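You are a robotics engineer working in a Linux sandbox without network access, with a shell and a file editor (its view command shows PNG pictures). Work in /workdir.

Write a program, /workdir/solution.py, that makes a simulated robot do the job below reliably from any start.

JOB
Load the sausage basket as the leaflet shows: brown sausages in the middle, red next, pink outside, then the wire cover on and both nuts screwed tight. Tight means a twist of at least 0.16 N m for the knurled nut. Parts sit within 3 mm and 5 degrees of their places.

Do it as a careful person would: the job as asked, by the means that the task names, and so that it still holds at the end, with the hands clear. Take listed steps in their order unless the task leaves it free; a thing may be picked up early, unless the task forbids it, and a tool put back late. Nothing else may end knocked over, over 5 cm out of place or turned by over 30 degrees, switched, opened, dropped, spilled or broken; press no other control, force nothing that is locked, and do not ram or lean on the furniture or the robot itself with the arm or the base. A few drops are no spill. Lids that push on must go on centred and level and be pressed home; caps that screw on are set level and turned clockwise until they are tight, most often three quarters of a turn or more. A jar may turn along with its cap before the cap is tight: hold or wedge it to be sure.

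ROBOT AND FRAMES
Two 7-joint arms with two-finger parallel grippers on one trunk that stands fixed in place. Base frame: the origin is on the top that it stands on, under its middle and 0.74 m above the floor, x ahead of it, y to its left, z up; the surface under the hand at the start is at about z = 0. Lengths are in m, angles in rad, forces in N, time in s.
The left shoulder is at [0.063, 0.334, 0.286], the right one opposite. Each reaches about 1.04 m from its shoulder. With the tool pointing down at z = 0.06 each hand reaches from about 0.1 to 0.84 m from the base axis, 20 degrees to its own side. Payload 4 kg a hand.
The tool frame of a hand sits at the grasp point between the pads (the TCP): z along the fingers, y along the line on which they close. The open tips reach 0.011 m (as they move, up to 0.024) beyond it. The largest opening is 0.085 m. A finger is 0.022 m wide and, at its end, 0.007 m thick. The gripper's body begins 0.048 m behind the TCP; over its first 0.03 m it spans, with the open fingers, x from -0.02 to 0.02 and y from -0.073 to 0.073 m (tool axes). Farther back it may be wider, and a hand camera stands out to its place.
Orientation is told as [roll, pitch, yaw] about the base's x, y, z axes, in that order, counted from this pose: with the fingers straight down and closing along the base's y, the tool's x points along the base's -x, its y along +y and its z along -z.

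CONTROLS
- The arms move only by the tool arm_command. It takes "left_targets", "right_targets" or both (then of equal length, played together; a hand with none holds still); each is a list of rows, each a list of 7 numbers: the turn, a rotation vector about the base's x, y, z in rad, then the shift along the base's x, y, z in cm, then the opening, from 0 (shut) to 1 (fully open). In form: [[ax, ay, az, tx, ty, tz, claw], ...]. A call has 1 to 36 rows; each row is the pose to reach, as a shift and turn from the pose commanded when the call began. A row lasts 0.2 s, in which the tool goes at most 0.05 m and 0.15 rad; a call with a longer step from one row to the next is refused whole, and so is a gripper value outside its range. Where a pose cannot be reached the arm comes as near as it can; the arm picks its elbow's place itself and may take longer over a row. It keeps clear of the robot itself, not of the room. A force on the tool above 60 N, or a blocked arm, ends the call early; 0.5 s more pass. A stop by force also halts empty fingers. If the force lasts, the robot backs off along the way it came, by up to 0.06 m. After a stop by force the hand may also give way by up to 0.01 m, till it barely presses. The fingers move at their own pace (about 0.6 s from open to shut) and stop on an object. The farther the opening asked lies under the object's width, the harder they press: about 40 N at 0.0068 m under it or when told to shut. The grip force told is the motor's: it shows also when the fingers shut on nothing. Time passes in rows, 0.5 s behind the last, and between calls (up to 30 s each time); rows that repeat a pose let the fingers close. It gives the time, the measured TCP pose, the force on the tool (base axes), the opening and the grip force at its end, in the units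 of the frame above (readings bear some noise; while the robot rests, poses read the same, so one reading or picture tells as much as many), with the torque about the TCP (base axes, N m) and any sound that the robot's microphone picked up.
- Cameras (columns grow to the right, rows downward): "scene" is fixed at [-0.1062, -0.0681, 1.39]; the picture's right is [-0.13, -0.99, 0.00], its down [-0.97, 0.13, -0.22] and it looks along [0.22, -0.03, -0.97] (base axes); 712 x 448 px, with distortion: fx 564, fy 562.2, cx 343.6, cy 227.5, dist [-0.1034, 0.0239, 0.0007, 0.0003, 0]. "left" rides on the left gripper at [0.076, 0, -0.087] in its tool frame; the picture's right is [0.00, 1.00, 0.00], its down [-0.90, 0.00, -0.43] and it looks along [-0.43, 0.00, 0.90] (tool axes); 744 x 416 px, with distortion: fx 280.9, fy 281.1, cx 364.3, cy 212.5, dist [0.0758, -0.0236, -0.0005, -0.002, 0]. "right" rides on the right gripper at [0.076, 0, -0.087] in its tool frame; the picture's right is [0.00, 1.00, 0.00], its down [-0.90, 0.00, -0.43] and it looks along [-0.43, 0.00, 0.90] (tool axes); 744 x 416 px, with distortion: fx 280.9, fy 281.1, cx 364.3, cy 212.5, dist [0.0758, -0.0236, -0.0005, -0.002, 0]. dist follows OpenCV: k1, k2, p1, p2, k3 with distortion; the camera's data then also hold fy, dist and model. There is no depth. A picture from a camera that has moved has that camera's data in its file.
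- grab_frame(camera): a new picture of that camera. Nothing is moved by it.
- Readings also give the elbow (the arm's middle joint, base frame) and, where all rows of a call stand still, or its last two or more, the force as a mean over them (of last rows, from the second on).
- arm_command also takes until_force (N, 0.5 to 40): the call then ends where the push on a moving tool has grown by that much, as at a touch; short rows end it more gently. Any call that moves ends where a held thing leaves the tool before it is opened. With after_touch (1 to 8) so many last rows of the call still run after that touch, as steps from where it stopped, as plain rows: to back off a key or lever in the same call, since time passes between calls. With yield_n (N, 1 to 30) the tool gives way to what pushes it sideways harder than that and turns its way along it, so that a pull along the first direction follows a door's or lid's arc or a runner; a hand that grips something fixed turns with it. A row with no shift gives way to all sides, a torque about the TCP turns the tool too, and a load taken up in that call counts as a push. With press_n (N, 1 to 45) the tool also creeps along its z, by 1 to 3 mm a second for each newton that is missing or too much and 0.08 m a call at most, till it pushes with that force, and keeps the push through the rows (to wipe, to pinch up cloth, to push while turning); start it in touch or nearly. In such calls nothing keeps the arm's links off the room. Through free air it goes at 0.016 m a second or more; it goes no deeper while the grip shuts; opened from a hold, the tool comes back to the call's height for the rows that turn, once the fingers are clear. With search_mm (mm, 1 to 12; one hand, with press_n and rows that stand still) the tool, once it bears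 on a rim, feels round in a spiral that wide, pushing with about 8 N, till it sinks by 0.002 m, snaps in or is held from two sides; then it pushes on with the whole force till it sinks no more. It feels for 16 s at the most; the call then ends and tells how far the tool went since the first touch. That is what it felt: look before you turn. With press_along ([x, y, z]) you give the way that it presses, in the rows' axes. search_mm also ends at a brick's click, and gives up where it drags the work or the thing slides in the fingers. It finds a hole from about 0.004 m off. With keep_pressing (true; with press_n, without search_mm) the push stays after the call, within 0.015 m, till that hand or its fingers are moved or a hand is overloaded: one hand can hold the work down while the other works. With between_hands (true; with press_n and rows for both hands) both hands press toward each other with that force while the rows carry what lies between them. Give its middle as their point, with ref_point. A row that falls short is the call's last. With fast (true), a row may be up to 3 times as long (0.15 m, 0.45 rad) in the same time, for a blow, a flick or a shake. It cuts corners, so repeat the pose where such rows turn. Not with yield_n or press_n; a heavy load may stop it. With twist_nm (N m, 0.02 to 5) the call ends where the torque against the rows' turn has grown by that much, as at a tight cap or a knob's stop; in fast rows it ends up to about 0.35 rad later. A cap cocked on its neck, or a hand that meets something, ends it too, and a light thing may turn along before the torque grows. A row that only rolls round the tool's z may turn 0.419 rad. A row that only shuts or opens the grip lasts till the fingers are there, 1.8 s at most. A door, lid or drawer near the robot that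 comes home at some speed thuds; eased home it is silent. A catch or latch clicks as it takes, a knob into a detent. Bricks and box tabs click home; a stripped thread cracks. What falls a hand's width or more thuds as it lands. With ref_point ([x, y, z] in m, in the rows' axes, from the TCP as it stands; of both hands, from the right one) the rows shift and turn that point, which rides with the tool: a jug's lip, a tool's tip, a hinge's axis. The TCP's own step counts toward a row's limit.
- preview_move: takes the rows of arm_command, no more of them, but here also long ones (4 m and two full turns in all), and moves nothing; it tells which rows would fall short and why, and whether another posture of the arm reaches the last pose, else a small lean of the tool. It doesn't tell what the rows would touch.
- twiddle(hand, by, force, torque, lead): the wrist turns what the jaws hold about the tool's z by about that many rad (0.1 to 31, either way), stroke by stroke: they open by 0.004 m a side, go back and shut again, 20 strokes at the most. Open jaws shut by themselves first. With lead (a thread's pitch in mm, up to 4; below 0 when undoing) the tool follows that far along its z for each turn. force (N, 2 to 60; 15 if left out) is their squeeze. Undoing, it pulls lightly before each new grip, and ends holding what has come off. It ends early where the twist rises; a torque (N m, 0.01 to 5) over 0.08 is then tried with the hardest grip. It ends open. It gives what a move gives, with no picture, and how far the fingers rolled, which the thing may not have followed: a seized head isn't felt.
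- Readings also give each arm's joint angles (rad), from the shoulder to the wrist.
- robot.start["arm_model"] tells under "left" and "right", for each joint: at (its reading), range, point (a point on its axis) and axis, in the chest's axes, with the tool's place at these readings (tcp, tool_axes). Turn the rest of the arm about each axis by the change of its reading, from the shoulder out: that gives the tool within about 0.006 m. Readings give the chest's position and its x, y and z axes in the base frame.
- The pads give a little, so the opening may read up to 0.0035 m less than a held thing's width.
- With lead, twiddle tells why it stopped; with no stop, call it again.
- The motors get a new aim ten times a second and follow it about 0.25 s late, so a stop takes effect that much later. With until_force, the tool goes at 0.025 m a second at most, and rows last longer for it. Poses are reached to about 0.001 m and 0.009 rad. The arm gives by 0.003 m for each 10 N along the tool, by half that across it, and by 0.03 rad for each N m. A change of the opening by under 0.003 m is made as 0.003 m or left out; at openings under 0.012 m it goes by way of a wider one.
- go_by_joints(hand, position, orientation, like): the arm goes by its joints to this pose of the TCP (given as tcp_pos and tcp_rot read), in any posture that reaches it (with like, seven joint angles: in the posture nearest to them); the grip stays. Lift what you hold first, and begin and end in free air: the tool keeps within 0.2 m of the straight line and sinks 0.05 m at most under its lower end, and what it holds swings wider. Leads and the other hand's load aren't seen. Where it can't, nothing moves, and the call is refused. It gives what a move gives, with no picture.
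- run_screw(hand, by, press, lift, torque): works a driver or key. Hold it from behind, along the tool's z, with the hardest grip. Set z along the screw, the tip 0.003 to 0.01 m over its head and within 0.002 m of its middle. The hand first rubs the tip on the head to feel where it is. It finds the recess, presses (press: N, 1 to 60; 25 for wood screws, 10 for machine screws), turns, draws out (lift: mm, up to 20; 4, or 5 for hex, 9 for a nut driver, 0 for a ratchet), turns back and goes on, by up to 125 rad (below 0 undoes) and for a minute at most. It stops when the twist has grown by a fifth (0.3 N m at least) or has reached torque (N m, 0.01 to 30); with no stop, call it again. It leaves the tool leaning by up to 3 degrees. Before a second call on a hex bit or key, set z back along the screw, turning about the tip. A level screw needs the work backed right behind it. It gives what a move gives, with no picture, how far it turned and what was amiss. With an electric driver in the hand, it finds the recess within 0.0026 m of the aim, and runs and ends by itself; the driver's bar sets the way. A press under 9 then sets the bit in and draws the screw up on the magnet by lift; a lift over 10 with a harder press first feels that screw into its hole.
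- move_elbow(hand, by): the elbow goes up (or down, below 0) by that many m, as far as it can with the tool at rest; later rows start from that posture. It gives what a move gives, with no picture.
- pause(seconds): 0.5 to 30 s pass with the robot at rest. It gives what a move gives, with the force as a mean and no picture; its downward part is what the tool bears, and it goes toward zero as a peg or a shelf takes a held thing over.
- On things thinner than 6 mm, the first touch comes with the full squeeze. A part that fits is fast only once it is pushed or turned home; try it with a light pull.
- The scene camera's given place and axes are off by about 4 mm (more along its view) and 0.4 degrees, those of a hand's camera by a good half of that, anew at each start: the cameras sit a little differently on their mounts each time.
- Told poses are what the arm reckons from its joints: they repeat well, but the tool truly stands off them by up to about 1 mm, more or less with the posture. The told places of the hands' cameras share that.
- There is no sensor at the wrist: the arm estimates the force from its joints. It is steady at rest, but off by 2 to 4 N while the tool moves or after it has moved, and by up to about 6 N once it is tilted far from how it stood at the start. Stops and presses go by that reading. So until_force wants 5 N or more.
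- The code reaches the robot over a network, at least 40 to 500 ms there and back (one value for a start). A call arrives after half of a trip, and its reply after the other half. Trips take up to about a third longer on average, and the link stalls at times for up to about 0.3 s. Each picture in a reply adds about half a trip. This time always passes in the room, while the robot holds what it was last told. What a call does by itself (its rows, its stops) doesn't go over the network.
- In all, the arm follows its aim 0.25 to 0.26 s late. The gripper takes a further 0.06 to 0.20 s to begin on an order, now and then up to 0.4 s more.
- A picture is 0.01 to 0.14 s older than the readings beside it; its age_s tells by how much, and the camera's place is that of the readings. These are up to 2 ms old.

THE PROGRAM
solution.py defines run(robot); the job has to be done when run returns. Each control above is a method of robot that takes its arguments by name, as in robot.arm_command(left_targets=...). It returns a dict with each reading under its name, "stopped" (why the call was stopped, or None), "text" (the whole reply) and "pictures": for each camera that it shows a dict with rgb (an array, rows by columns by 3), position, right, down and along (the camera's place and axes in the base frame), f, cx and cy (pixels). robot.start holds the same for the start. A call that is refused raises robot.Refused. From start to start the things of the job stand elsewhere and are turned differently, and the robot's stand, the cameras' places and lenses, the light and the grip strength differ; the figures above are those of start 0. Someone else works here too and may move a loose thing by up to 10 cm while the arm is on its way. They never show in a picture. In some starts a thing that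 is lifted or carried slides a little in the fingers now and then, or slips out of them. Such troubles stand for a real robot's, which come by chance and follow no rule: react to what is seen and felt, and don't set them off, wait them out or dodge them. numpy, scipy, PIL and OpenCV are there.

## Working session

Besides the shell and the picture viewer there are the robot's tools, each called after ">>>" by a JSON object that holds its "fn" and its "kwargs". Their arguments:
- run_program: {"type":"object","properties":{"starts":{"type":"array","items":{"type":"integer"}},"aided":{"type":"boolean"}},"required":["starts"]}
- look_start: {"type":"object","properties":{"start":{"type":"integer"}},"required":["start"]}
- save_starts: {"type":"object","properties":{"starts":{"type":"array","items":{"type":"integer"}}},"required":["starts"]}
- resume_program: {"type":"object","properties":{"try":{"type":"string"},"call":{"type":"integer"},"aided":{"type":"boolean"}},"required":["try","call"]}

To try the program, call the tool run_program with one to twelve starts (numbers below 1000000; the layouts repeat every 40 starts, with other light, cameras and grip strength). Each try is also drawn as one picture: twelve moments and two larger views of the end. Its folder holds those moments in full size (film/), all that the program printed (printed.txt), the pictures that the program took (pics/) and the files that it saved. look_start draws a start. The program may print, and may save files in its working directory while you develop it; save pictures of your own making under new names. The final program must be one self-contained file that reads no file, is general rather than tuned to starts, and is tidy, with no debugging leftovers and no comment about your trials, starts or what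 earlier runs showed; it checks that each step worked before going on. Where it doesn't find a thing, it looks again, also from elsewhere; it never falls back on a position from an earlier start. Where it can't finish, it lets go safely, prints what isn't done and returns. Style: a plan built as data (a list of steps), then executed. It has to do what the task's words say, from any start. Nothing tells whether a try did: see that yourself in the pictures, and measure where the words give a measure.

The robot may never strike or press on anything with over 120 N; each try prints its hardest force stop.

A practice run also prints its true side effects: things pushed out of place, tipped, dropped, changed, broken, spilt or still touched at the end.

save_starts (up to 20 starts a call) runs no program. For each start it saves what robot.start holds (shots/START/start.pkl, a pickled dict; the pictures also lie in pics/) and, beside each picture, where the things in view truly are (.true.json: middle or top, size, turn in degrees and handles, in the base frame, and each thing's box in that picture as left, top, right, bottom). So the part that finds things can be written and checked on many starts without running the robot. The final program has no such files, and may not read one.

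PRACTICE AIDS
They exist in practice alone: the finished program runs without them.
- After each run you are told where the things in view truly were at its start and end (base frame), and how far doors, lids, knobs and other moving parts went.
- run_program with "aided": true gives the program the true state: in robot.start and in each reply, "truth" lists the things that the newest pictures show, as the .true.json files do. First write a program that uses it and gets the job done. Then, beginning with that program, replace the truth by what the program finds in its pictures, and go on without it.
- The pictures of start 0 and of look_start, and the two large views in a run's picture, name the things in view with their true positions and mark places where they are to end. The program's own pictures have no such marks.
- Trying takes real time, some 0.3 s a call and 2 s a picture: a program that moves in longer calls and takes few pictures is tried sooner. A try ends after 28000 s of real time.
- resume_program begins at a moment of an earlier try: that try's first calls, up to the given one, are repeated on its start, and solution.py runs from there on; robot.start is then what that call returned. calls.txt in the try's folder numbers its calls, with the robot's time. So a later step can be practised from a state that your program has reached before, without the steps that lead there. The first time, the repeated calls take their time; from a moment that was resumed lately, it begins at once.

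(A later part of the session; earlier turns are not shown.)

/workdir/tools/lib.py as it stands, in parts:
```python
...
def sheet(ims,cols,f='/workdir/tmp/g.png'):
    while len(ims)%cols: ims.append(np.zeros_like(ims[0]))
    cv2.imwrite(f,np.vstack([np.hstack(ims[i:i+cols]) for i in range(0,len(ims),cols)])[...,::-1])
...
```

View /workdir/runs/045_start232/film.png

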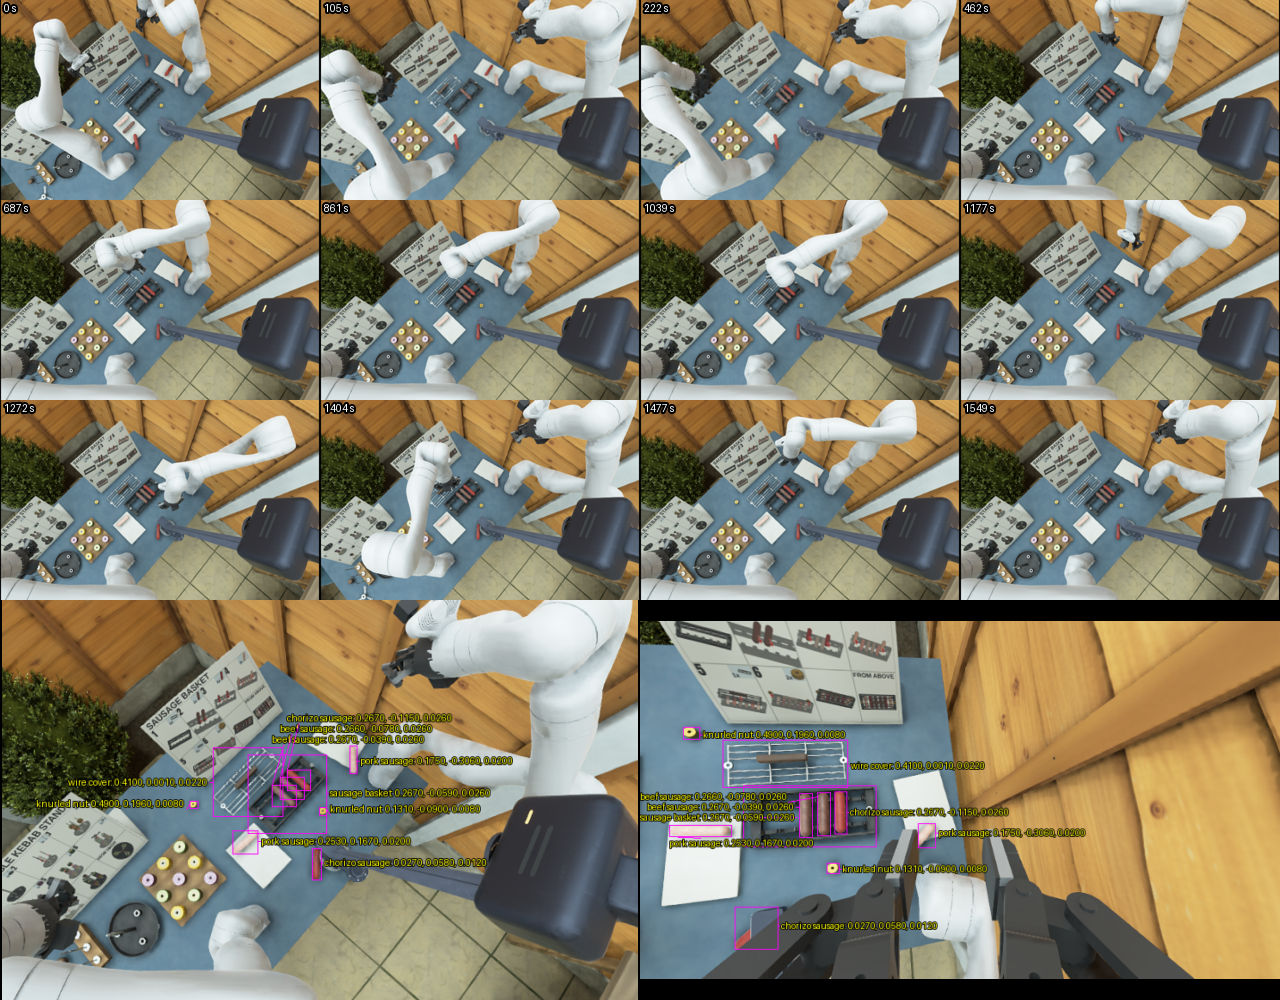

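```bash
cd /workdir && wc -l runs/045_start232/calls.txt && ls runs/045_start232/film && ls runs/045_start232/pics | wc -l && cut -c1-150 runs/045_start232/calls.txt | head -150
```

```text
527 runs/045_start232/calls.txt
00_0s.png
01_105s.png
02_222s.png
03_462s.png
04_687s.png
05_861s.png
06_1039s.png
07_1177s.png
08_1272s.png
09_1404s.png
10_1477s.png
11_1549s.png
344
1 28.1 s go_by_joints
2 33.0 s go_by_joints
3 35.1 s go_by_joints
4 38.2 s go_by_joints
5 38.4 s grab_frame
6 47.6 s go_by_joints
7 51.3 s go_by_joints
8 51.5 s grab_frame
9 55.6 s go_by_joints
10 58.8 s go_by_joints
11 59.1 s grab_frame
12 61.6 s arm_command
13 64.1 s go_by_joints
14 66.6 s go_by_joints
15 66.8 s grab_frame
16 69.4 s arm_command
17 69.6 s grab_frame
18 71.4 s arm_command
19 74.1 s arm_command
20 75.3 s arm_command
21 76.8 s arm_command
22 78.5 s arm_command
23 82.3 s go_by_joints
24 82.6 s grab_frame
25 85.4 s arm_command
26 85.7 s grab_frame
27 87.5 s arm_command
28 89.8 s arm_command
29 91.2 s arm_command
30 92.3 s arm_command
31 93.8 s arm_command
32 95.0 s arm_command
33 96.7 s arm_command
34 98.9 s go_by_joints
35 99.2 s grab_frame
36 102.2 s arm_command
37 105.4 s go_by_joints
38 108.2 s go_by_joints
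39 110.4 s go_by_joints
40 113.1 s go_by_joints
41 115.7 s go_by_joints
42 115.9 s grab_frame
43 118.5 s arm_command
44 118.8 s grab_frame
45 120.6 s arm_command
46 123.3 s arm_command
47 124.7 s arm_command
48 126.2 s arm_command
49 127.9 s arm_command
50 131.1 s go_by_joints
51 134.2 s go_by_joints
52 134.4 s grab_frame
53 136.8 s arm_command
54 137.1 s grab_frame
55 139.0 s arm_command
56 141.6 s arm_command
57 142.8 s arm_command
58 144.3 s arm_command
59 145.4 s arm_command
60 147.2 s arm_command
61 150.3 s go_by_joints
62 150.5 s grab_frame
63 154.8 s go_by_joints
64 157.2 s go_by_joints
65 160.3 s go_by_joints
66 163.5 s go_by_joints
67 163.8 s grab_frame
68 166.1 s arm_command
69 166.3 s grab_frame
70 169.3 s arm_command
71 170.5 s arm_command
72 173.3 s go_by_joints
73 175.4 s go_by_joints
74 175.7 s grab_frame
75 181.1 s go_by_joints
76 181.3 s grab_frame
77 185.1 s go_by_joints
78 187.4 s go_by_joints
79 187.6 s grab_frame
80 189.8 s arm_command
81 190.0 s grab_frame
82 191.6 s arm_command
83 194.3 s arm_command
84 195.7 s arm_command
85 197.2 s arm_command
86 198.9 s arm_command
87 202.3 s go_by_joints
88 202.5 s grab_frame
89 205.1 s arm_command
90 205.3 s grab_frame
91 207.1 s arm_command
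92 209.5 s arm_command
93 210.6 s arm_command
94 212.1 s arm_command
95 213.3 s arm_command
96 215.0 s arm_command
97 217.6 s go_by_joints
98 217.8 s grab_frame
99 222.2 s go_by_joints
100 224.9 s go_by_joints
101 228.3 s go_by_joints
102 231.2 s go_by_joints
103 234.0 s go_by_joints
104 234.2 s grab_frame
105 237.0 s arm_command
106 237.3 s grab_frame
107 238.9 s arm_command
108 241.7 s arm_command
109 242.8 s arm_command
110 244.3 s arm_command
111 245.8 s arm_command
112 247.2 s arm_command
113 251.0 s go_by_joints
114 251.3 s grab_frame
115 258.8 s go_by_joints
116 259.0 s grab_frame
117 261.4 s grab_frame
118 267.0 s go_by_joints
119 269.3 s go_by_joints
120 271.2 s go_by_joints
121 273.8 s go_by_joints
122 276.4 s go_by_joints
123 278.9 s go_by_joints
124 279.2 s grab_frame
125 281.9 s grab_frame
126 286.7 s go_by_joints
127 289.4 s go_by_joints
128 291.8 s go_by_joints
129 294.1 s go_by_joints
130 296.4 s go_by_joints
131 296.6 s grab_frame
132 298.6 s grab_frame
133 305.5 s go_by_joints
134 305.8 s grab_frame
135 312.0 s go_by_joints
136 314.4 s go_by_joints
137 316.3 s go_by_joints
138 318.8 s go_by_joints
139 321.2 s go_by_joints
140 321.4 s grab_frame
141 327.2 s go_by_joints
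142 329.6 s go_by_joints
143 329.9 s grab_frame
144 338.1 s go_by_joints
145 338.3 s grab_frame
146 341.2 s grab_frame
147 348.9 s go_by_joints
148 353.8 s go_by_joints
149 358.8 s go_by_joints
150 359.0 s grab_frame
```

```bash
cd /workdir && cat tmp/pics.py; ls runs/045_start232/pics | grep png | tr '\n' ' ' | cut -c1-2600; echo; sed -n 150,260p runs/045_start232/calls.txt | awk '{printf "%s:%s:%s  ", $1,$2,substr($4,1,4)}'
```

```text
exec(open('/workdir/tools/lib.py').read())
ims=[]
for spec in sys.argv[1:]:
    run,I=spec.split(':'); I=list(map(int,I.split(',')))
    for r in recs(run):
        if r['i'] in I: im=cv2.resize(r['picture']['rgb'],(558,312),interpolation=cv2.INTER_AREA); cv2.putText(im,f"{r['i']}{r['camera'][0]}",(2,16),0,0.6,(255,0,0),2); ims.append(im)
sheet(ims,2)
000_left.png 000_right.png 000_scene.png 007_left.png 011_left.png 015_left.png 020_left.png 023_left.png 032_left.png 034_left.png 046_left.png 055_right.png 057_right.png 067_right.png 070_right.png 079_right.png 086_left.png 088_left.png 094_left.png 096_left.png 100_left.png 102_left.png 110_left.png 112_left.png 121_left.png 129_right.png 131_right.png 140_right.png 142_right.png 143_scene.png 151_left.png 152_scene.png 158_right.png 159_scene.png 161_right.png 168_left.png 171_left.png 174_left.png 175_scene.png 179_left.png 180_scene.png 187_right.png 188_scene.png 192_right.png 195_right.png 197_right.png 199_right.png 200_scene.png 205_left.png 206_scene.png 211_right.png 212_scene.png 215_right.png 218_right.png 220_right.png 223_right.png 227_right.png 229_right.png 239_right.png 241_right.png 242_scene.png 247_left.png 248_scene.png 253_right.png 254_scene.png 256_right.png 260_right.png 262_right.png 264_right.png 265_scene.png 270_left.png 271_scene.png 277_right.png 278_scene.png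 280_right.png 284_right.png 286_right.png 290_right.png 291_scene.png 296_left.png 297_scene.png 303_right.png 304_scene.png 307_right.png 310_right.png 312_right.png 314_right.png 315_scene.png 320_left.png 321_scene.png 326_right.png 327_scene.png 331_right.png 334_right.png 336_right.png 337_scene.png 344_left.png 345_scene.png 351_right.png 352_scene.png 355_right.png 358_right.png 360_right.png 362_right.png 363_scene.png 369_left.png 370_scene.png 376_right.png 377_scene.png 380_right.png 384_right.png 387_right.png 389_right.png 390_scene.png 395_left.png 396_scene.png 401_right.png 402_scene.png 404_right.png 407_right.png 409_right.png 411_right.png 412_scene.png 417_left.png 418_scene.png 424_right.png 425_scene.png 427_right.png 429_right.png 431_right.png 434_right.png 435_scene.png 440_left.png 441_scene.png 446_right.png 447_scene.png 450_right.png 453_right.png 455_right.png 458_right.png 459_scene.png 464_left.png 465_scene.png 470_right.png 471_scene.png 474_right.png 477_right.png 480_right.png 482_right.png 483_scene.png 489_left.png 490_scene.png 495_right.png 496_scene.png 503_right.png 512_left.png 513_scene.png 515_left.png 516_scene.png 522_right.png 523_scene.png 527_right.png 529_right.png 532_right.png 536_right.png 537_scene.png 541_left.png 542_scene.png 549_right.png 550_scene.png 555_right.png 558_right.png 

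150:359.0:grab  151:361.2:grab  152:366.9:go_b  153:370.3:go_b  154:373.4:go_b  155:377.3:go_b  156:381.2:go_b  157:381.4:grab  158:383.2:grab  159:389.8:go_b  160:393.6:go_b  161:397.4:go_b  162:397.7:grab  163:404.8:go_b  164:405.0:grab  165:413.2:go_b  166:413.5:grab  167:418.6:go_b  168:418.8:grab  169:421.8:grab  170:429.2:go_b  171:433.5:go_b  172:437.5:go_b  173:441.5:go_b  174:441.7:grab  175:444.3:grab  176:451.0:go_b  177:454.9:go_b  178:457.7:go_b  179:460.4:go_b  180:460.7:grab  181:462.4:grab  182:467.9:go_b  183:470.6:go_b  184:470.9:grab  185:477.7:go_b  186:481.2:go_b  187:481.4:grab  188:486.7:go_b  189:486.9:grab  190:493.0:go_b  191:493.2:grab  192:501.4:arm_  193:504.9:go_b  194:508.3:go_b  195:508.6:grab  196:510.8:arm_  197:511.0:grab  198:512.7:arm_  199:515.4:arm_  200:516.8:arm_  201:518.8:arm_  202:520.6:arm_  203:521.8:arm_  204:526.1:go_b  205:529.6:go_b  206:529.8:grab  207:535.8:go_b  208:536.1:grab  209:538.7:grab  210:544.7:go_b  211:548.3:go_b  212:552.3:go_b  213:556.1:go_b  214:556.4:grab  215:559.4:grab  216:565.5:go_b  217:569.4:go_b  218:572.0:go_b  219:574.7:go_b  220:574.9:grab  221:577.1:grab  222:583.8:go_b  223:584.0:grab  224:589.9:go_b  225:592.3:go_b  226:594.0:go_b  227:594.2:grab  228:600.0:go_b  229:600.2:grab  230:606.4:go_b  231:606.7:grab  232:610.1:grab  233:615.1:go_b  234:617.5:go_b  235:621.0:go_b  236:624.5:go_b  237:624.7:grab  238:627.4:grab  239:633.5:go_b  240:637.0:go_b  241:641.4:go_b  242:645.2:go_b  243:647.2:go_b  244:647.4:grab  245:649.4:grab  246:653.6:go_b  247:653.8:grab  248:661.1:go_b  249:665.4:go_b  250:669.8:go_b  251:670.0:grab  252:675.6:go_b  253:675.8:grab  254:681.7:go_b  255:684.7:go_b  256:685.0:grab  257:687.0:grab  258:694.2:go_b  259:698.7:go_b  260:701.6:go_b  
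```

```bash
cd /workdir && wc -l src/* && cat src/g_job.py
```

```text
    109 src/a_head.py
    195 src/b_arm.py
    201 src/c_things.py
    283 src/d_view.py
     69 src/dev_log.py
     43 src/dev_table.py
     13 src/dev_truth.py
    350 src/e_table.py
      9 src/exp10.py
     19 src/exp11.py
     20 src/exp3.py
     22 src/exp4.py
     20 src/exp5.py
     18 src/exp6.py
     20 src/exp7.py
     25 src/exp8.py
     26 src/exp9.py
    106 src/f_body.py
    574 src/g_job.py
     37 src/kin0.py
      0 src/old
   2159 totalwc: src/old: Is a directory
```

```bash
cd /workdir && sed -n 1,300p src/g_job.py
```

```text
# ---------------------------------------------------------------- the job

SWEEPS = (3.0, 2.0, 1.4, 1.0, 0.6)      # strokes at a nut, as far as the room allows
RUN_DOWN, MOST_TURN = 6.2 * 2 * np.pi, 8 * 2 * np.pi
TIGHT_TWIST = 0.2
NUDGES = 0.0011 * np.array([(0, 0, 0), (1, 0, 0), (-1, 0, 0), (0, 1, 0), (0, -1, 0), (2, 0, 0), (-2, 0, 0)])
LEEWAYS = (0.0013, 0.0018, 0.002)       # how far from its seat a thing may seem, in the mean of one, two or more looks
STATIONS = ((0.38, HANDS), (0.38, HANDS), (None, ()), (0.3, ["left"]), (None, ()), (0.3, ["right"]), (None, ()),
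            (0.38, HANDS), (0.22, HANDS))
MOST_TRIES = 20


@dataclass
class Hold:
    hand: str
    thing: Thing
    in_hand: np.ndarray     # the thing's frame in the tool frame
    origin: Goal            # where it was taken from


class Job:
    def __init__(self, robot):
        self.robot, self.body, self.hold = robot, Body(robot), None
        self.mounts, self.random = dict.fromkeys(HANDS), np.random.default_rng(0)
        self.step, self.tries, self.done = None, Counter(), False
        self.tried = []     # the tool poses aimed at since a thing last went into its seat
        scene = View(robot.start["pictures"]["scene"])
        self.table = Table(scene)
        self.rests = rest_postures(self.table.edge)
        for hand in HANDS:
            self.look(hand, robot.start)
        if self.table.leaflet.frame is None:
            self.table.chart(scene, self.body.solids(), 2.0)

    # ---- looking

    def look(self, hand, reply=None, inspection=False):
        """Takes in a picture of a hand's camera: where the things are, and how the held one sits in the fingers."""
        body, hold = self.body, self.hold
        picture = (reply or self.robot.grab_frame(camera=hand))["pictures"][hand]
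        tool, opening = body.tool(hand), body.opening(hand)
        if self.mounts[hand] is None and not hold:
            self.mounts[hand] = true_mount(picture, tool, opening)
        view = View(picture, None if self.mounts[hand] is None else tool @ self.mounts[hand])
        blinds = own_blinds(hand, body.joints(hand), tool, opening, body.joints(other_hand(hand)))
        if hold:
            handle = Thing("cover", tool @ hold.in_hand).blinds()[:1] if hold.thing.kind == "cover" else []
            found = refit_held(view, LOOKS[hold.thing.kind], tool @ hold.in_hand, blinds + handle)
            if found.agreement > POOR:
                hold.in_hand = inverse(tool) @ found.frame
            hold.thing.frame = tool @ hold.in_hand
        self.table.update(view, blinds, inspection)

    def vantage(self, points, weights, height, hands=HANDS):
        """Takes a hand to where its camera, about that high, shows the most of some weighted points."""
        body, hold, picture = self.body, self.hold, self.robot.start["pictures"]["left"]
        weights, views, ways = weights / weights.sum(), [], []
        lens = inverse(Body(self.robot).tool("left")) @ Camera(picture).frame

        def gain(tool, blinds):
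            camera = Camera(picture, tool @ lens)
            near = norm(points - camera.eye) < 1.3 * height
            return weights @ (near & camera.sees(points, blinds + self.table.tall(), 0.01))

        for aim in self.random.choice(points, 300, p=weights):
            axes = turn(2, self.random.uniform(0, 2 * np.pi)) @ turn(1, self.random.uniform(-0.2, 0.6)) @ DOWN
            sight = axes @ unit(Z - 0.2 * X)
            tool = pose(aim + sight * height / sight[2] - axes @ lens[:3, 3], axes)
            views.append((gain(tool, TRUNK + [box(tool, (-0.011, -0.06, -0.08), (0.011, 0.06, 0.015))]), tool))
        views.sort(key=lambda view: -view[0])
        for (seen, tool), hand in itertools.product(views, [hold.hand] if hold else hands):
            if sum(way[1] == hand for way in ways) < 8 and seen > max([way[0] for way in ways] + [0]):
                space = self.space(hand, body.opening(hand), self.load(hand))
                found = min(space.hand_gap(tool), tool[2, 3] - 0.1) > 0.035 and space.posture([tool])
                if found and found[0] < 1.5:
                    rest = self.rests[other_hand(hand)]
                    effort = norm(found[1] - body.joints(hand)) + norm(rest - body.joints(other_hand(hand)))
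                    seen = min(seen, gain(tool, own_blinds(hand, found[1], tool, body.opening(hand), rest)))
                    ways.append((seen - 0.05 * found[0] - 0.02 * effort, hand, found[1]))
        if not ways:
            raise Trouble("no place to look from")
        _, hand, joints = max(ways, key=lambda way: way[0])
        self.travel(hand, joints)
        return hand

    def survey(self, kinds):
        """Looks from one station after another till all things of these kinds are found."""
        table = self.table
        for station in STATIONS:
            if set(kinds) & set(table.missing()):
                attempt(self.look_from, *station)
        if set(kinds) & set(table.missing()):
            table.wonder(table.middle, 0.4)
            raise Trouble("not found: " + ", ".join(table.missing()))

    def look_from(self, height, hands):
        """Looks with one of the hands at what is least known of the table; without hands, with the scene camera."""
        table, body = self.table, self.body
        if hands:
            cells = table.cells[::2, ::2].reshape(-1, 3) + 0.015 * Z
            weights = table.interest[::2, ::2].ravel() * (distance(cells, table.tall() + TRUNK) > 0.015)
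            self.look(self.vantage(cells, weights + 1e-9, height, hands))
        elif set(table.missing()) & set(SAUSAGES):
            table.overlook(View(self.robot.grab_frame(camera="scene")["pictures"]["scene"]), body.solids())

    def inspect(self, plan):
        """Looks at the basket from above, and notes what lies in its seat."""
        top = grid(np.linspace(-0.14, 0.14, 9), np.linspace(-0.06, 0.06, 5), 0.03).reshape(-1, 3)
        points = carry(self.table.basket.frame, top)
        self.look(self.vantage(points, np.ones(len(points)), 0.29), inspection=True)
        for step in plan if self.table.basket.seen else ():
            for thing in [thing for thing in self.table.of(step.kind) if thing.seen and step.check is sits]:
                seats = [goal for goal in self.seats(step) if lies_at(thing, goal)]
                offsets = tuple((thing.place - goal.frame[:3, 3])[:2] for goal in seats)
                thing.offsets = offsets and thing.offsets + offsets
                leeway = LEEWAYS[:len(thing.offsets)]
                thing.placed = bool(offsets) and (thing.placed or norm(np.mean(thing.offsets, 0)) < leeway[-1])

    # ---- moving

    def load(self, hand):
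        hold = self.hold
        return GRIPS[hold.thing.kind].load(hold.in_hand) if hold and hold.hand == hand else ()

    def space(self, hand, opening, load=()):
        """The room for planning a hand's work, with the other arm at rest."""
        return Space(hand, self.table.tall(), self.rests[other_hand(hand)], opening, load)

    def travel(self, hand, joints):
        """Takes one hand to a posture, after the other has gone to rest."""
        body = self.body
        for who, goal in ((other_hand(hand), self.rests[other_hand(hand)]), (hand, joints)):
            if abs(body.joints(who) - goal).max() > (0.02 if who == hand else 0.15):
                space = Space(who, self.table.tall(), body.joints(other_hand(who)), body.opening(who), self.load(who))
                body.travel(who, goal, space)
        if self.hold:
            self.check_hold()

    def rise(self):
        """Brings both hands up from among the things."""
        body = self.body
        for hand in HANDS:
            if body.tool(hand)[2, 3] < 0.115:
                near = shifted(body.tool(hand), 0.025 * Z)
                back = max(0.125 - near[2, 3], 0) / near[2, 2] * near[:3, 2]
                body.follow(hand, body.line(hand, near, 0.01))
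                body.follow(hand, body.line(hand, shifted(near, back), 0.02))

    # ---- choosing

    def toll(self, tool, need_of_view=1):
        """What a tool pose costs for its tilt, and for each time that it was tried in vain."""
        return tilt_cost(tool, need_of_view) + sum(not apart(tool, old) for old in self.tried)

    def way_to_take(self, hand, things, grip, tool, bound, sweep=0.0):
        fallen, fingers = things[0].fallen, hand_balls(grip.ready)
        fingers[:, :3] = carry(tool, fingers[:, :3])
        variants = variants_of(grip.yaws, grip.rolls, fingers, grip.floor)
        if grip.rough and fallen:
            variants = [(cost, pose(axes=things[0].frame[:3, :3].T) @ variant) for cost, variant in variants]
        shutting = [hand_balls(opening) for opening in np.arange(grip.ready, grip.release, -0.012)[1:]]
        targets = [(thing, thing.frame, self.table.solids(thing)) for thing in things]
        return easiest_reach(self.space(hand, grip.ready, shutting), targets, tool, variants, self.body.joints(hand),
                             lambda tool: self.toll(tool, 3 if fallen else 1), bound, sweep)

    def way_to_put(self, hand, thing, goals, tool, bound=np.inf):
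        grip, small, on_basket = GRIPS[thing.kind], self.table.solids(thing), bool(goals[0].base)
        return easiest_reach(self.space(hand, grip.release), [(goal, goal.frame, small) for goal in goals], tool,
                             variants_of(grip.yaws, grip.rolls[:3 if on_basket else 1]), self.body.joints(hand),
                             self.toll, bound, START_TURN if thing.kind == "nut" and on_basket else 0.0)

    def transfer(self, things, goals, bound=np.inf, grip=None):
        """The easiest hand and way to take one of the things so that it can be put at one of the goals."""
        grip, best = grip or GRIPS[things[0].kind], None
        lean = leaning(things[0].frame) if things[0].fallen and not grip.rough else 0
        pitches = dict.fromkeys(pitch + side * lean for pitch in PITCHES for side in (1, -1))
        for shift, pitch, hand in itertools.product(grip.shifts, pitches, HANDS):
            cost, tool = 30 * abs(shift), grip.tool(pitch, shift)
            take = self.way_to_take(hand, things, grip, tool, bound - cost)
            put = take and self.way_to_put(hand, things[0], goals, tool, bound - cost - take.cost)
            if put:
                best, bound = (hand, take), cost + take.cost + put.cost
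        return best

    def way_to_work(self, thing, grip, sweeps=(0.0,)):
        """The easiest hand and way to work at a thing where it lies, with the most room to turn."""
        bound, best = np.inf, None
        for sweep, pitch, hand in itertools.product(sweeps, PITCHES, HANDS):
            cost = 0.75 * abs(pitch) + (sweep and 2 / sweep)
            reach = self.way_to_take(hand, [thing], grip, grip.tool(pitch), bound - cost, sweep)
            if reach:
                bound, best = cost + reach.cost, (hand, reach)
        if not best:
            raise self.out_of_reach(thing)
        return best

    def out_of_reach(self, thing):
        """A loose thing that no hand gets at may be a false sighting, so it is sought anew."""
        if not thing.turned:
            self.table.lose(thing)
        return Trouble(f"no hand gets at the {thing.kind}")

    # ---- handling

    def come_to(self, hand, reach):
        """Brings the open fingers down round a thing, looking twice on the way; gives the approach."""
        thing, kind, body = reach.target, reach.target.kind, self.body
        planned = reach.tool_at(thing.frame)
        self.tried.append(planned)
        body.fingers(hand, reach.opening)
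        self.travel(hand, reach.joints)
        for afar in (True, False):
            self.look(hand)
            if afar and not (thing.seen or thing.turned or thing.dazzled):
                self.table.lose(thing)
            tools = approach(reach.tool_at(thing.frame))
            if thing.lost or thing.kind != kind or apart(tools[2], planned):
                raise Trouble(f"the {kind} is not where it was")
            body.move(hand, tools[1])
        short = body.lower(hand, tools[2], 8)
        if short > 0.005:
            thing.hemmed = kind in SAUSAGES
            if not (thing.seen or thing.turned):
                self.table.lose(thing)
            raise Trouble(f"something is in the fingers' way at the {kind}")
        if short > 0.0011:      # the tips may bear on a board, which they would drag along as they shut
            body.follow(hand, [shifted(tools[2], (short + 0.001) * Z)])
        return tools

    def take(self, hand, reach):
        thing, body = reach.target, self.body
        tools = self.come_to(hand, reach)
        body.fingers(hand, GRIPS[thing.kind].squeeze)
        in_hand = inverse(body.tool(hand)) @ thing.frame @ pose(axes=reach.variant[:3, :3])
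        in_hand[1, 3] = 0
        self.hold = Hold(hand, thing, in_hand, Goal(thing.frame))
        thing.held, thing.placed, thing.offsets = True, False, ()
        self.check_hold(np.inf if thing.fallen else 0.002)
        body.move(hand, tools[1], step=0.01)
        body.move(hand, tools[0])

    def check_hold(self, leeway=np.inf):
        """The fingers must be stopped by something, and within the leeway of the held thing's width."""
        hold, grip = self.hold, GRIPS[self.hold.thing.kind]
        opening = self.body.opening(hold.hand)
        if opening < max(grip.squeeze + 0.0008, 0.005) or abs(opening - grip.width) > leeway:
            self.table.lose(self.unhand())
            self.body.fingers(hold.hand, grip.ready)
            raise Trouble(f"the {hold.thing.kind} is not in the fingers")

    def unhand(self):
        """Notes that the held thing stays where the hand has it."""
        thing, frame = self.hold.thing, self.body.tool(self.hold.hand) @ self.hold.in_hand
        thing.frame = lying(*frame[:3, 3], heading(frame), np.round(leaning(frame) / (np.pi / 2)) * np.pi / 2)
        thing.doubt, thing.held, self.hold = 0.003, False, None
        return thing

    def bring(self, goals):
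        """Carries the held thing to just above the easiest of the goals; gives its Reach, or None if there is none."""
        hold, body = self.hold, self.body
        for _ in range(3):
            reach = self.way_to_put(hold.hand, hold.thing, goals, inverse(hold.in_hand))
            if not reach:
                return None
            planned = reach.tool_at(reach.target.frame)
            self.travel(hold.hand, reach.joints)
            if not apart(self.aim(reach), planned):
                self.tried.append(planned)
                body.move(hold.hand, approach(reach.tool_at(reach.target.frame))[1])
                return reach
        raise Trouble("the goal keeps changing")

    def aim(self, reach):
        """Looks, and gives the tool pose that puts the held thing at its goal."""
        self.check_hold()
        base, known = reach.target.base, list(self.table.things)
        self.look(self.hold.hand)
        if base.lost if base else known != self.table.things:
            raise Trouble("things at the goal are not where they were")
        reach.tool = inverse(self.hold.in_hand)
        return reach.tool_at(reach.target.frame)

    def let_go(self):
        hand = self.hold.hand
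        self.withdraw(hand, GRIPS[self.unhand().kind])

    def withdraw(self, hand, grip):
        body = self.body
        body.fingers(hand, grip.release)
        tools = approach(body.aims[hand])
        body.move(hand, tools[1], step=0.01)
        body.fingers(hand, grip.ready)
        body.move(hand, tools[0])

    def spots_for(self, thing):
        """Free spots for each way in which a thing may be laid down, the most upright first."""
        lies = NUT_LIES[:3] if thing.kind == "nut" else LOOKS[thing.kind].rests[:1]
        return filter(None, (self.table.free_spots(thing, lie) for lie in lies))
```

```bash
cd /workdir && sed -n 300,574p src/g_job.py
```

```text
        return filter(None, (self.table.free_spots(thing, lie) for lie in lies))

    def set_down(self, spots=None):
        """Puts the held thing on a free spot of the table or, if there is none, back where it was."""
        hand, thing = self.hold.hand, self.hold.thing
        if not spots:
            attempt(self.survey, LOOKS)
            if not self.hold:
                raise Trouble(f"the {thing.kind} is gone from the fingers")
        choices = [spots] if spots else [*self.spots_for(thing), [self.hold.origin]]
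        reach = next(filter(None, map(self.bring, choices)), None)
        if not reach:
            raise Trouble(f"no free spot for the {thing.kind}")
        self.body.lower(hand, shifted(reach.tool_at(reach.target.frame), -0.002 * Z), 6)
        self.let_go()
        self.look(hand)

    def fit(self, reach):
        """Lowers the held thing into its seat, aiming anew until it goes home."""
        hold, body = self.hold, self.body
        for nudge in NUDGES:
            tool = shifted(self.aim(reach), (reach.target.frame @ reach.variant)[:3, :3] @ nudge)
            if apart(approach(tool)[1], body.tool(hold.hand)):
                raise Trouble("the goal has changed")
            body.move(hold.hand, shifted(tool, 0.02 * Z))
            short = body.lower(hold.hand, shifted(tool, -0.002 * Z), 6) - 0.002
            self.check_hold()
            if short < 0.004 and (hold.thing.kind != "nut" or self.start_thread()):
                return True
            body.move(hold.hand, approach(tool)[1], step=0.005)
        return False

    def start_thread(self):
        """Turns the nut a little on the stud, and tries with a light pull whether the thread has caught."""
        hand, body = self.hold.hand, self.body
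        start, force = body.aims[hand], body.upward_force(hand)
        centre = (start @ self.hold.in_hand)[:3, 3]
        end = screwed(start, centre, START_TURN)
        body.follow(hand, stroke(shifted(start, -0.001 * Z), centre, 0, START_TURN))
        body.follow(hand, body.line(hand, shifted(end, 0.004 * Z), 0.002))
        pulls = force - body.upward_force(hand), STIFFNESS * (body.aims[hand] - body.tool(hand))[2, 3]
        if np.mean(pulls) > 4.5:
            self.hold.thing.turned = START_TURN
            body.follow(hand, [end])
            return True
        body.follow(hand, stroke(shifted(start, 0.004 * Z), centre, START_TURN, 0))
        return False

    # ---- the steps

    def seats(self, step):
        return [Goal(seat, self.table.basket) for seat in step.seats]

    def open_seats(self, step):
        return [goal for goal in self.seats(step) if not any(step.check(t, goal) for t in self.table.of(step.kind))]

    def loose(self, step):
        things = [t for t in self.table.of(step.kind) if not any(step.check(t, goal) for goal in self.seats(step))]
        if not things:
            raise Trouble(f"no {step.kind} is left to see to")
        return things

    def put_on(self, step):
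        """Fills one of the step's open seats; what lies astray in the basket or has fallen over is seen to first."""
        table, goals = self.table, self.open_seats(step)
        strays = [thing for thing in table.riders() if not (thing.placed or thing.turned or thing in table.pinned())]
        if self.hold and (self.hold.thing.kind != step.kind or strays):
            return self.set_down()
        if not self.hold:
            awkward = [thing for thing in self.loose(step) if thing.fallen or thing.hemmed]
            things = (strays + awkward)[:1] or self.loose(step)
            if things[0].hemmed:
                return self.roll_clear(things[0])
            goals = goals if things[0].kind == step.kind else []
            way = goals and not things[0].fallen and self.transfer(things, goals)
            if not way:
                return self.relay(things, goals)
            self.take(*way)
        reach = self.bring(goals)
        if reach and self.fit(reach):
            self.tried = []
            self.let_go()
        else:
            self.set_down()

    def relay(self, things, goals):
        """Moves a thing to a free spot, as upright as one grip allows; best to one within reach of the goals."""
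        kind = things[0].kind
        attempt(self.survey, LOOKS)
        grips = [GRIPS[kind], *ROUGH_GRIPS.get(kind, ())]
        for bound, grip, spots in itertools.product((5, np.inf), grips, self.spots_for(things[0])):
            way = self.transfer(things, spots, bound, grip)
            if not way:
                continue
            for spot in spots if goals else ():
                onward = self.transfer([Thing(kind, spot.frame)], goals, 3)
                better = onward and self.transfer(things, [spot], bound, grip)
                if better:
                    way, spots = better, [spot]
                    break
            self.take(*way)
            return self.set_down(spots)
        if kind not in SAUSAGES:
            raise self.out_of_reach(things[0])
        self.roll_clear(things[0])

    def roll_clear(self, sausage):
        """Rolls a sausage under the tips of the shut fingers toward its freer side."""
        body, solids = self.body, self.table.solids(sausage) + self.table.tall() + TRUNK
        sausage.hemmed = False
        hand, reach = self.way_to_work(sausage, TIPS_OVER_SAUSAGE)
        body.lower(hand, shifted(self.come_to(hand, reach)[2], -0.015 * Z), 5)
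        start = shifted(body.aims[hand], -0.002 * Z)
        spine = carry(sausage.frame, np.outer((-SAUSAGE_HALF, 0, SAUSAGE_HALF), X))
        way = max(np.outer((0.025, -0.025), sausage.frame[:3, 1]), key=lambda way: distance(spine + way, solids).min())
        body.follow(hand, [start])
        body.follow(hand, body.line(hand, shifted(start, way), 0.004))
        sausage.frame, sausage.doubt = shifted(sausage.frame, way / 2), 0.01
        self.withdraw(hand, TIPS_OVER_SAUSAGE)

    def tighten(self, step):
        """Screws one of the nuts tight."""
        nut, grip = self.loose(step)[0], GRIPS["nut"]
        hand, reach = self.way_to_work(nut, grip, SWEEPS)
        start = self.come_to(hand, reach)[2]
        try:
            self.screw_down(hand, nut, start, reach.sweep)
        finally:
            self.withdraw(hand, grip)

    def screw_down(self, hand, nut, start, sweep):
        """Runs the nut down, feels twice in a row for the twist, and ends with a stroke in which the fingers slip."""
        body, grip, angle, stops = self.body, GRIPS["nut"], 0.0, 0
        space = self.space(hand, grip.release)
        while not nut.tight:
            if angle:
                body.follow(hand, stroke(start, nut.place, angle, 0), grip.release)
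            body.fingers(hand, grip.squeeze)
            if abs(body.opening(hand) - grip.width) > 0.002:
                self.table.lose(nut)
                raise Trouble("the nut is not on its stud")
            if nut.turned > MOST_TURN or space.link_gap(body.joints(hand)) < 0.005:
                raise Trouble("the nut did not come tight")
            running, feeling = nut.turned < RUN_DOWN, nut.turned >= RUN_DOWN and stops < 2
            angle = min(sweep, max(RUN_DOWN - nut.turned, 0.5) if running else 1.0)
            stop = body.follow(hand, stroke(start, nut.place, 0, angle), **{"twist_nm": TIGHT_TWIST} if feeling else {})
            if stop and not feeling:
                raise Trouble(stop)
            if stop:
                angle = wrap(heading(start) - heading(body.tool(hand)))
            if running:
                sunk = -NUT_LEAD * angle / (2 * np.pi) * Z
                start, nut.frame = shifted(start, sunk), shifted(nut.frame, sunk)
            nut.turned, nut.tight, stops = nut.turned + max(angle, 0.1), stops == 2, stops + 1 if stop else 0

    # ---- the whole

    def next_step(self, plan):
        """The first step that is not done, or None. What seems to lie askew in the basket is looked at again."""
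        self.survey(["basket"])
        for _ in () if self.hold else LEEWAYS:
            self.survey([step.kind for step in self.undone(plan)[:1]])
            self.inspect(plan)
            if self.table.basket.seen and all(thing.placed or thing.turned for thing in self.table.riders()):
                break
        steps = self.undone(plan)[:1]
        self.survey(["basket"] + [step.kind for step in steps if not self.hold])
        return steps[0] if steps else None

    def advance(self, plan):
        """Makes one try at the first step that is not done."""
        self.step = self.next_step(plan)
        self.done = self.step is None
        if self.step:
            self.step.action(self, self.step)

    def undone(self, plan):
        return [step for step in plan if not self.table.of("basket") or self.open_seats(step)]

    def recover(self):
        """After a trouble: keeps what is well held, lets go of all else, and brings the hands up."""
        if self.hold and self.hold.thing.turned:
            attempt(self.let_go)
        if self.hold:
            attempt(self.check_hold)
        for hand in () if self.hold else HANDS:
            self.body.fingers(hand, max(self.body.asked[hand], GRIPS["nut"].release))
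        self.rise()

    def finish(self):
        """Lays down what is still held, and takes both arms to rest."""
        for _ in range(3):
            if self.hold and not attempt(self.set_down):
                self.recover()
        for hand in HANDS:
            self.travel(hand, self.rests[hand])


def own_blinds(hand, joints, tool, opening, other_joints):
    """What the robot itself hides from a hand's camera."""
    arms = ARMS[hand].solids(joints)[:2] + ARMS[other_hand(hand)].solids(other_joints)
    return finger_blinds(tool, opening) + TRUNK + arms


def stroke(tool, centre, first, last):
    """The poses of a clockwise turn about a nut, between two angles."""
    return [screwed(tool, centre, a) for a in np.linspace(first, last, int(abs(last - first) / 0.135) + 2)[1:]]


def apart(a, b):
    """Whether two poses differ so much that a way planned for one does not serve for the other."""
    return norm(a[:3, 3] - b[:3, 3]) > 0.018 or abs(a[:3, :3] - b[:3, :3]).max() > 0.25


def lies_at(thing, goal):
    off = inverse(goal.frame) @ thing.frame
    return norm(off[:2, 3]) < 0.004 and abs(off[2, 3]) < 0.004 and norm(off[1:3, 0]) < 0.07


def sits(thing, goal):
    return thing.placed and lies_at(thing, goal)


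def is_started(nut, goal):
    return nut.turned is not None and norm((nut.place - goal.frame[:3, 3])[:2]) < 0.02


def is_tight(nut, goal):
    return is_started(nut, goal) and nut.tight


@dataclass(eq=False)
class Step:
    name: str
    kind: str
    seats: list     # frames on the basket
    action: object
    check: object


def slots(x):
    return [lying(side * x, 0, SLOT_Z, np.pi / 2) for side in (1, -1)]


STUDS = [lying(side * STUD_X, 0, STARTED_NUT_Z, 0) for side in (1, -1)]
PLAN = [
    Step("brown sausages in the middle", "brown", slots(0.019), Job.put_on, sits),
    Step("red sausages next to them", "red", slots(0.057), Job.put_on, sits),
    Step("pink sausages outside", "pink", slots(0.095), Job.put_on, sits),
    Step("wire cover on the studs", "cover", [lying(0, 0, STUD_SHOULDER, 0)], Job.put_on, sits),
    Step("nuts started on the studs", "nut", STUDS, Job.put_on, is_started),
    Step("nuts screwed tight", "nut", STUDS, Job.tighten, is_tight),
]


def attempt(action, *arguments):
    """Tells whether the action went through without a trouble."""
    try:
        action(*arguments)
    except Trouble as trouble:
        print(trouble)
        return False
    return True


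def run(robot):
    job = Job(robot)
    attempt(job.survey, LOOKS)
    while not job.done and job.tries[job.step] < MOST_TRIES:
        if not attempt(job.advance, PLAN):
            attempt(job.recover)
        job.tries[job.step] += 1
    attempt(job.finish)
    for step in job.undone(PLAN):
        print("Not done:", step.name)
```

```bash
cd /workdir && cat > tmp/sheet232.py <<'E'
import cv2,numpy as np,sys
run=sys.argv[1]; ims=[]
for n in sys.argv[2:]:
    im=cv2.imread(f'{run}/pics/{n}.png'); im=cv2.resize(im,(620,347),interpolation=cv2.INTER_AREA); cv2.putText(im,n,(4,18),0,0.6,(0,0,255),2); ims.append(im)
if len(ims)%2: ims.append(ims[0]*0)
cv2.imwrite('/workdir/tmp/sheet.png',np.vstack([np.hstack(ims[i:i+2]) for i in range(0,len(ims),2)]))
E
python3 tmp/sheet232.py runs/045_start232 131_right 140_right 142_right 143_scene 151_left 152_scene 168_left 174_left
```

```text
(no output)
```

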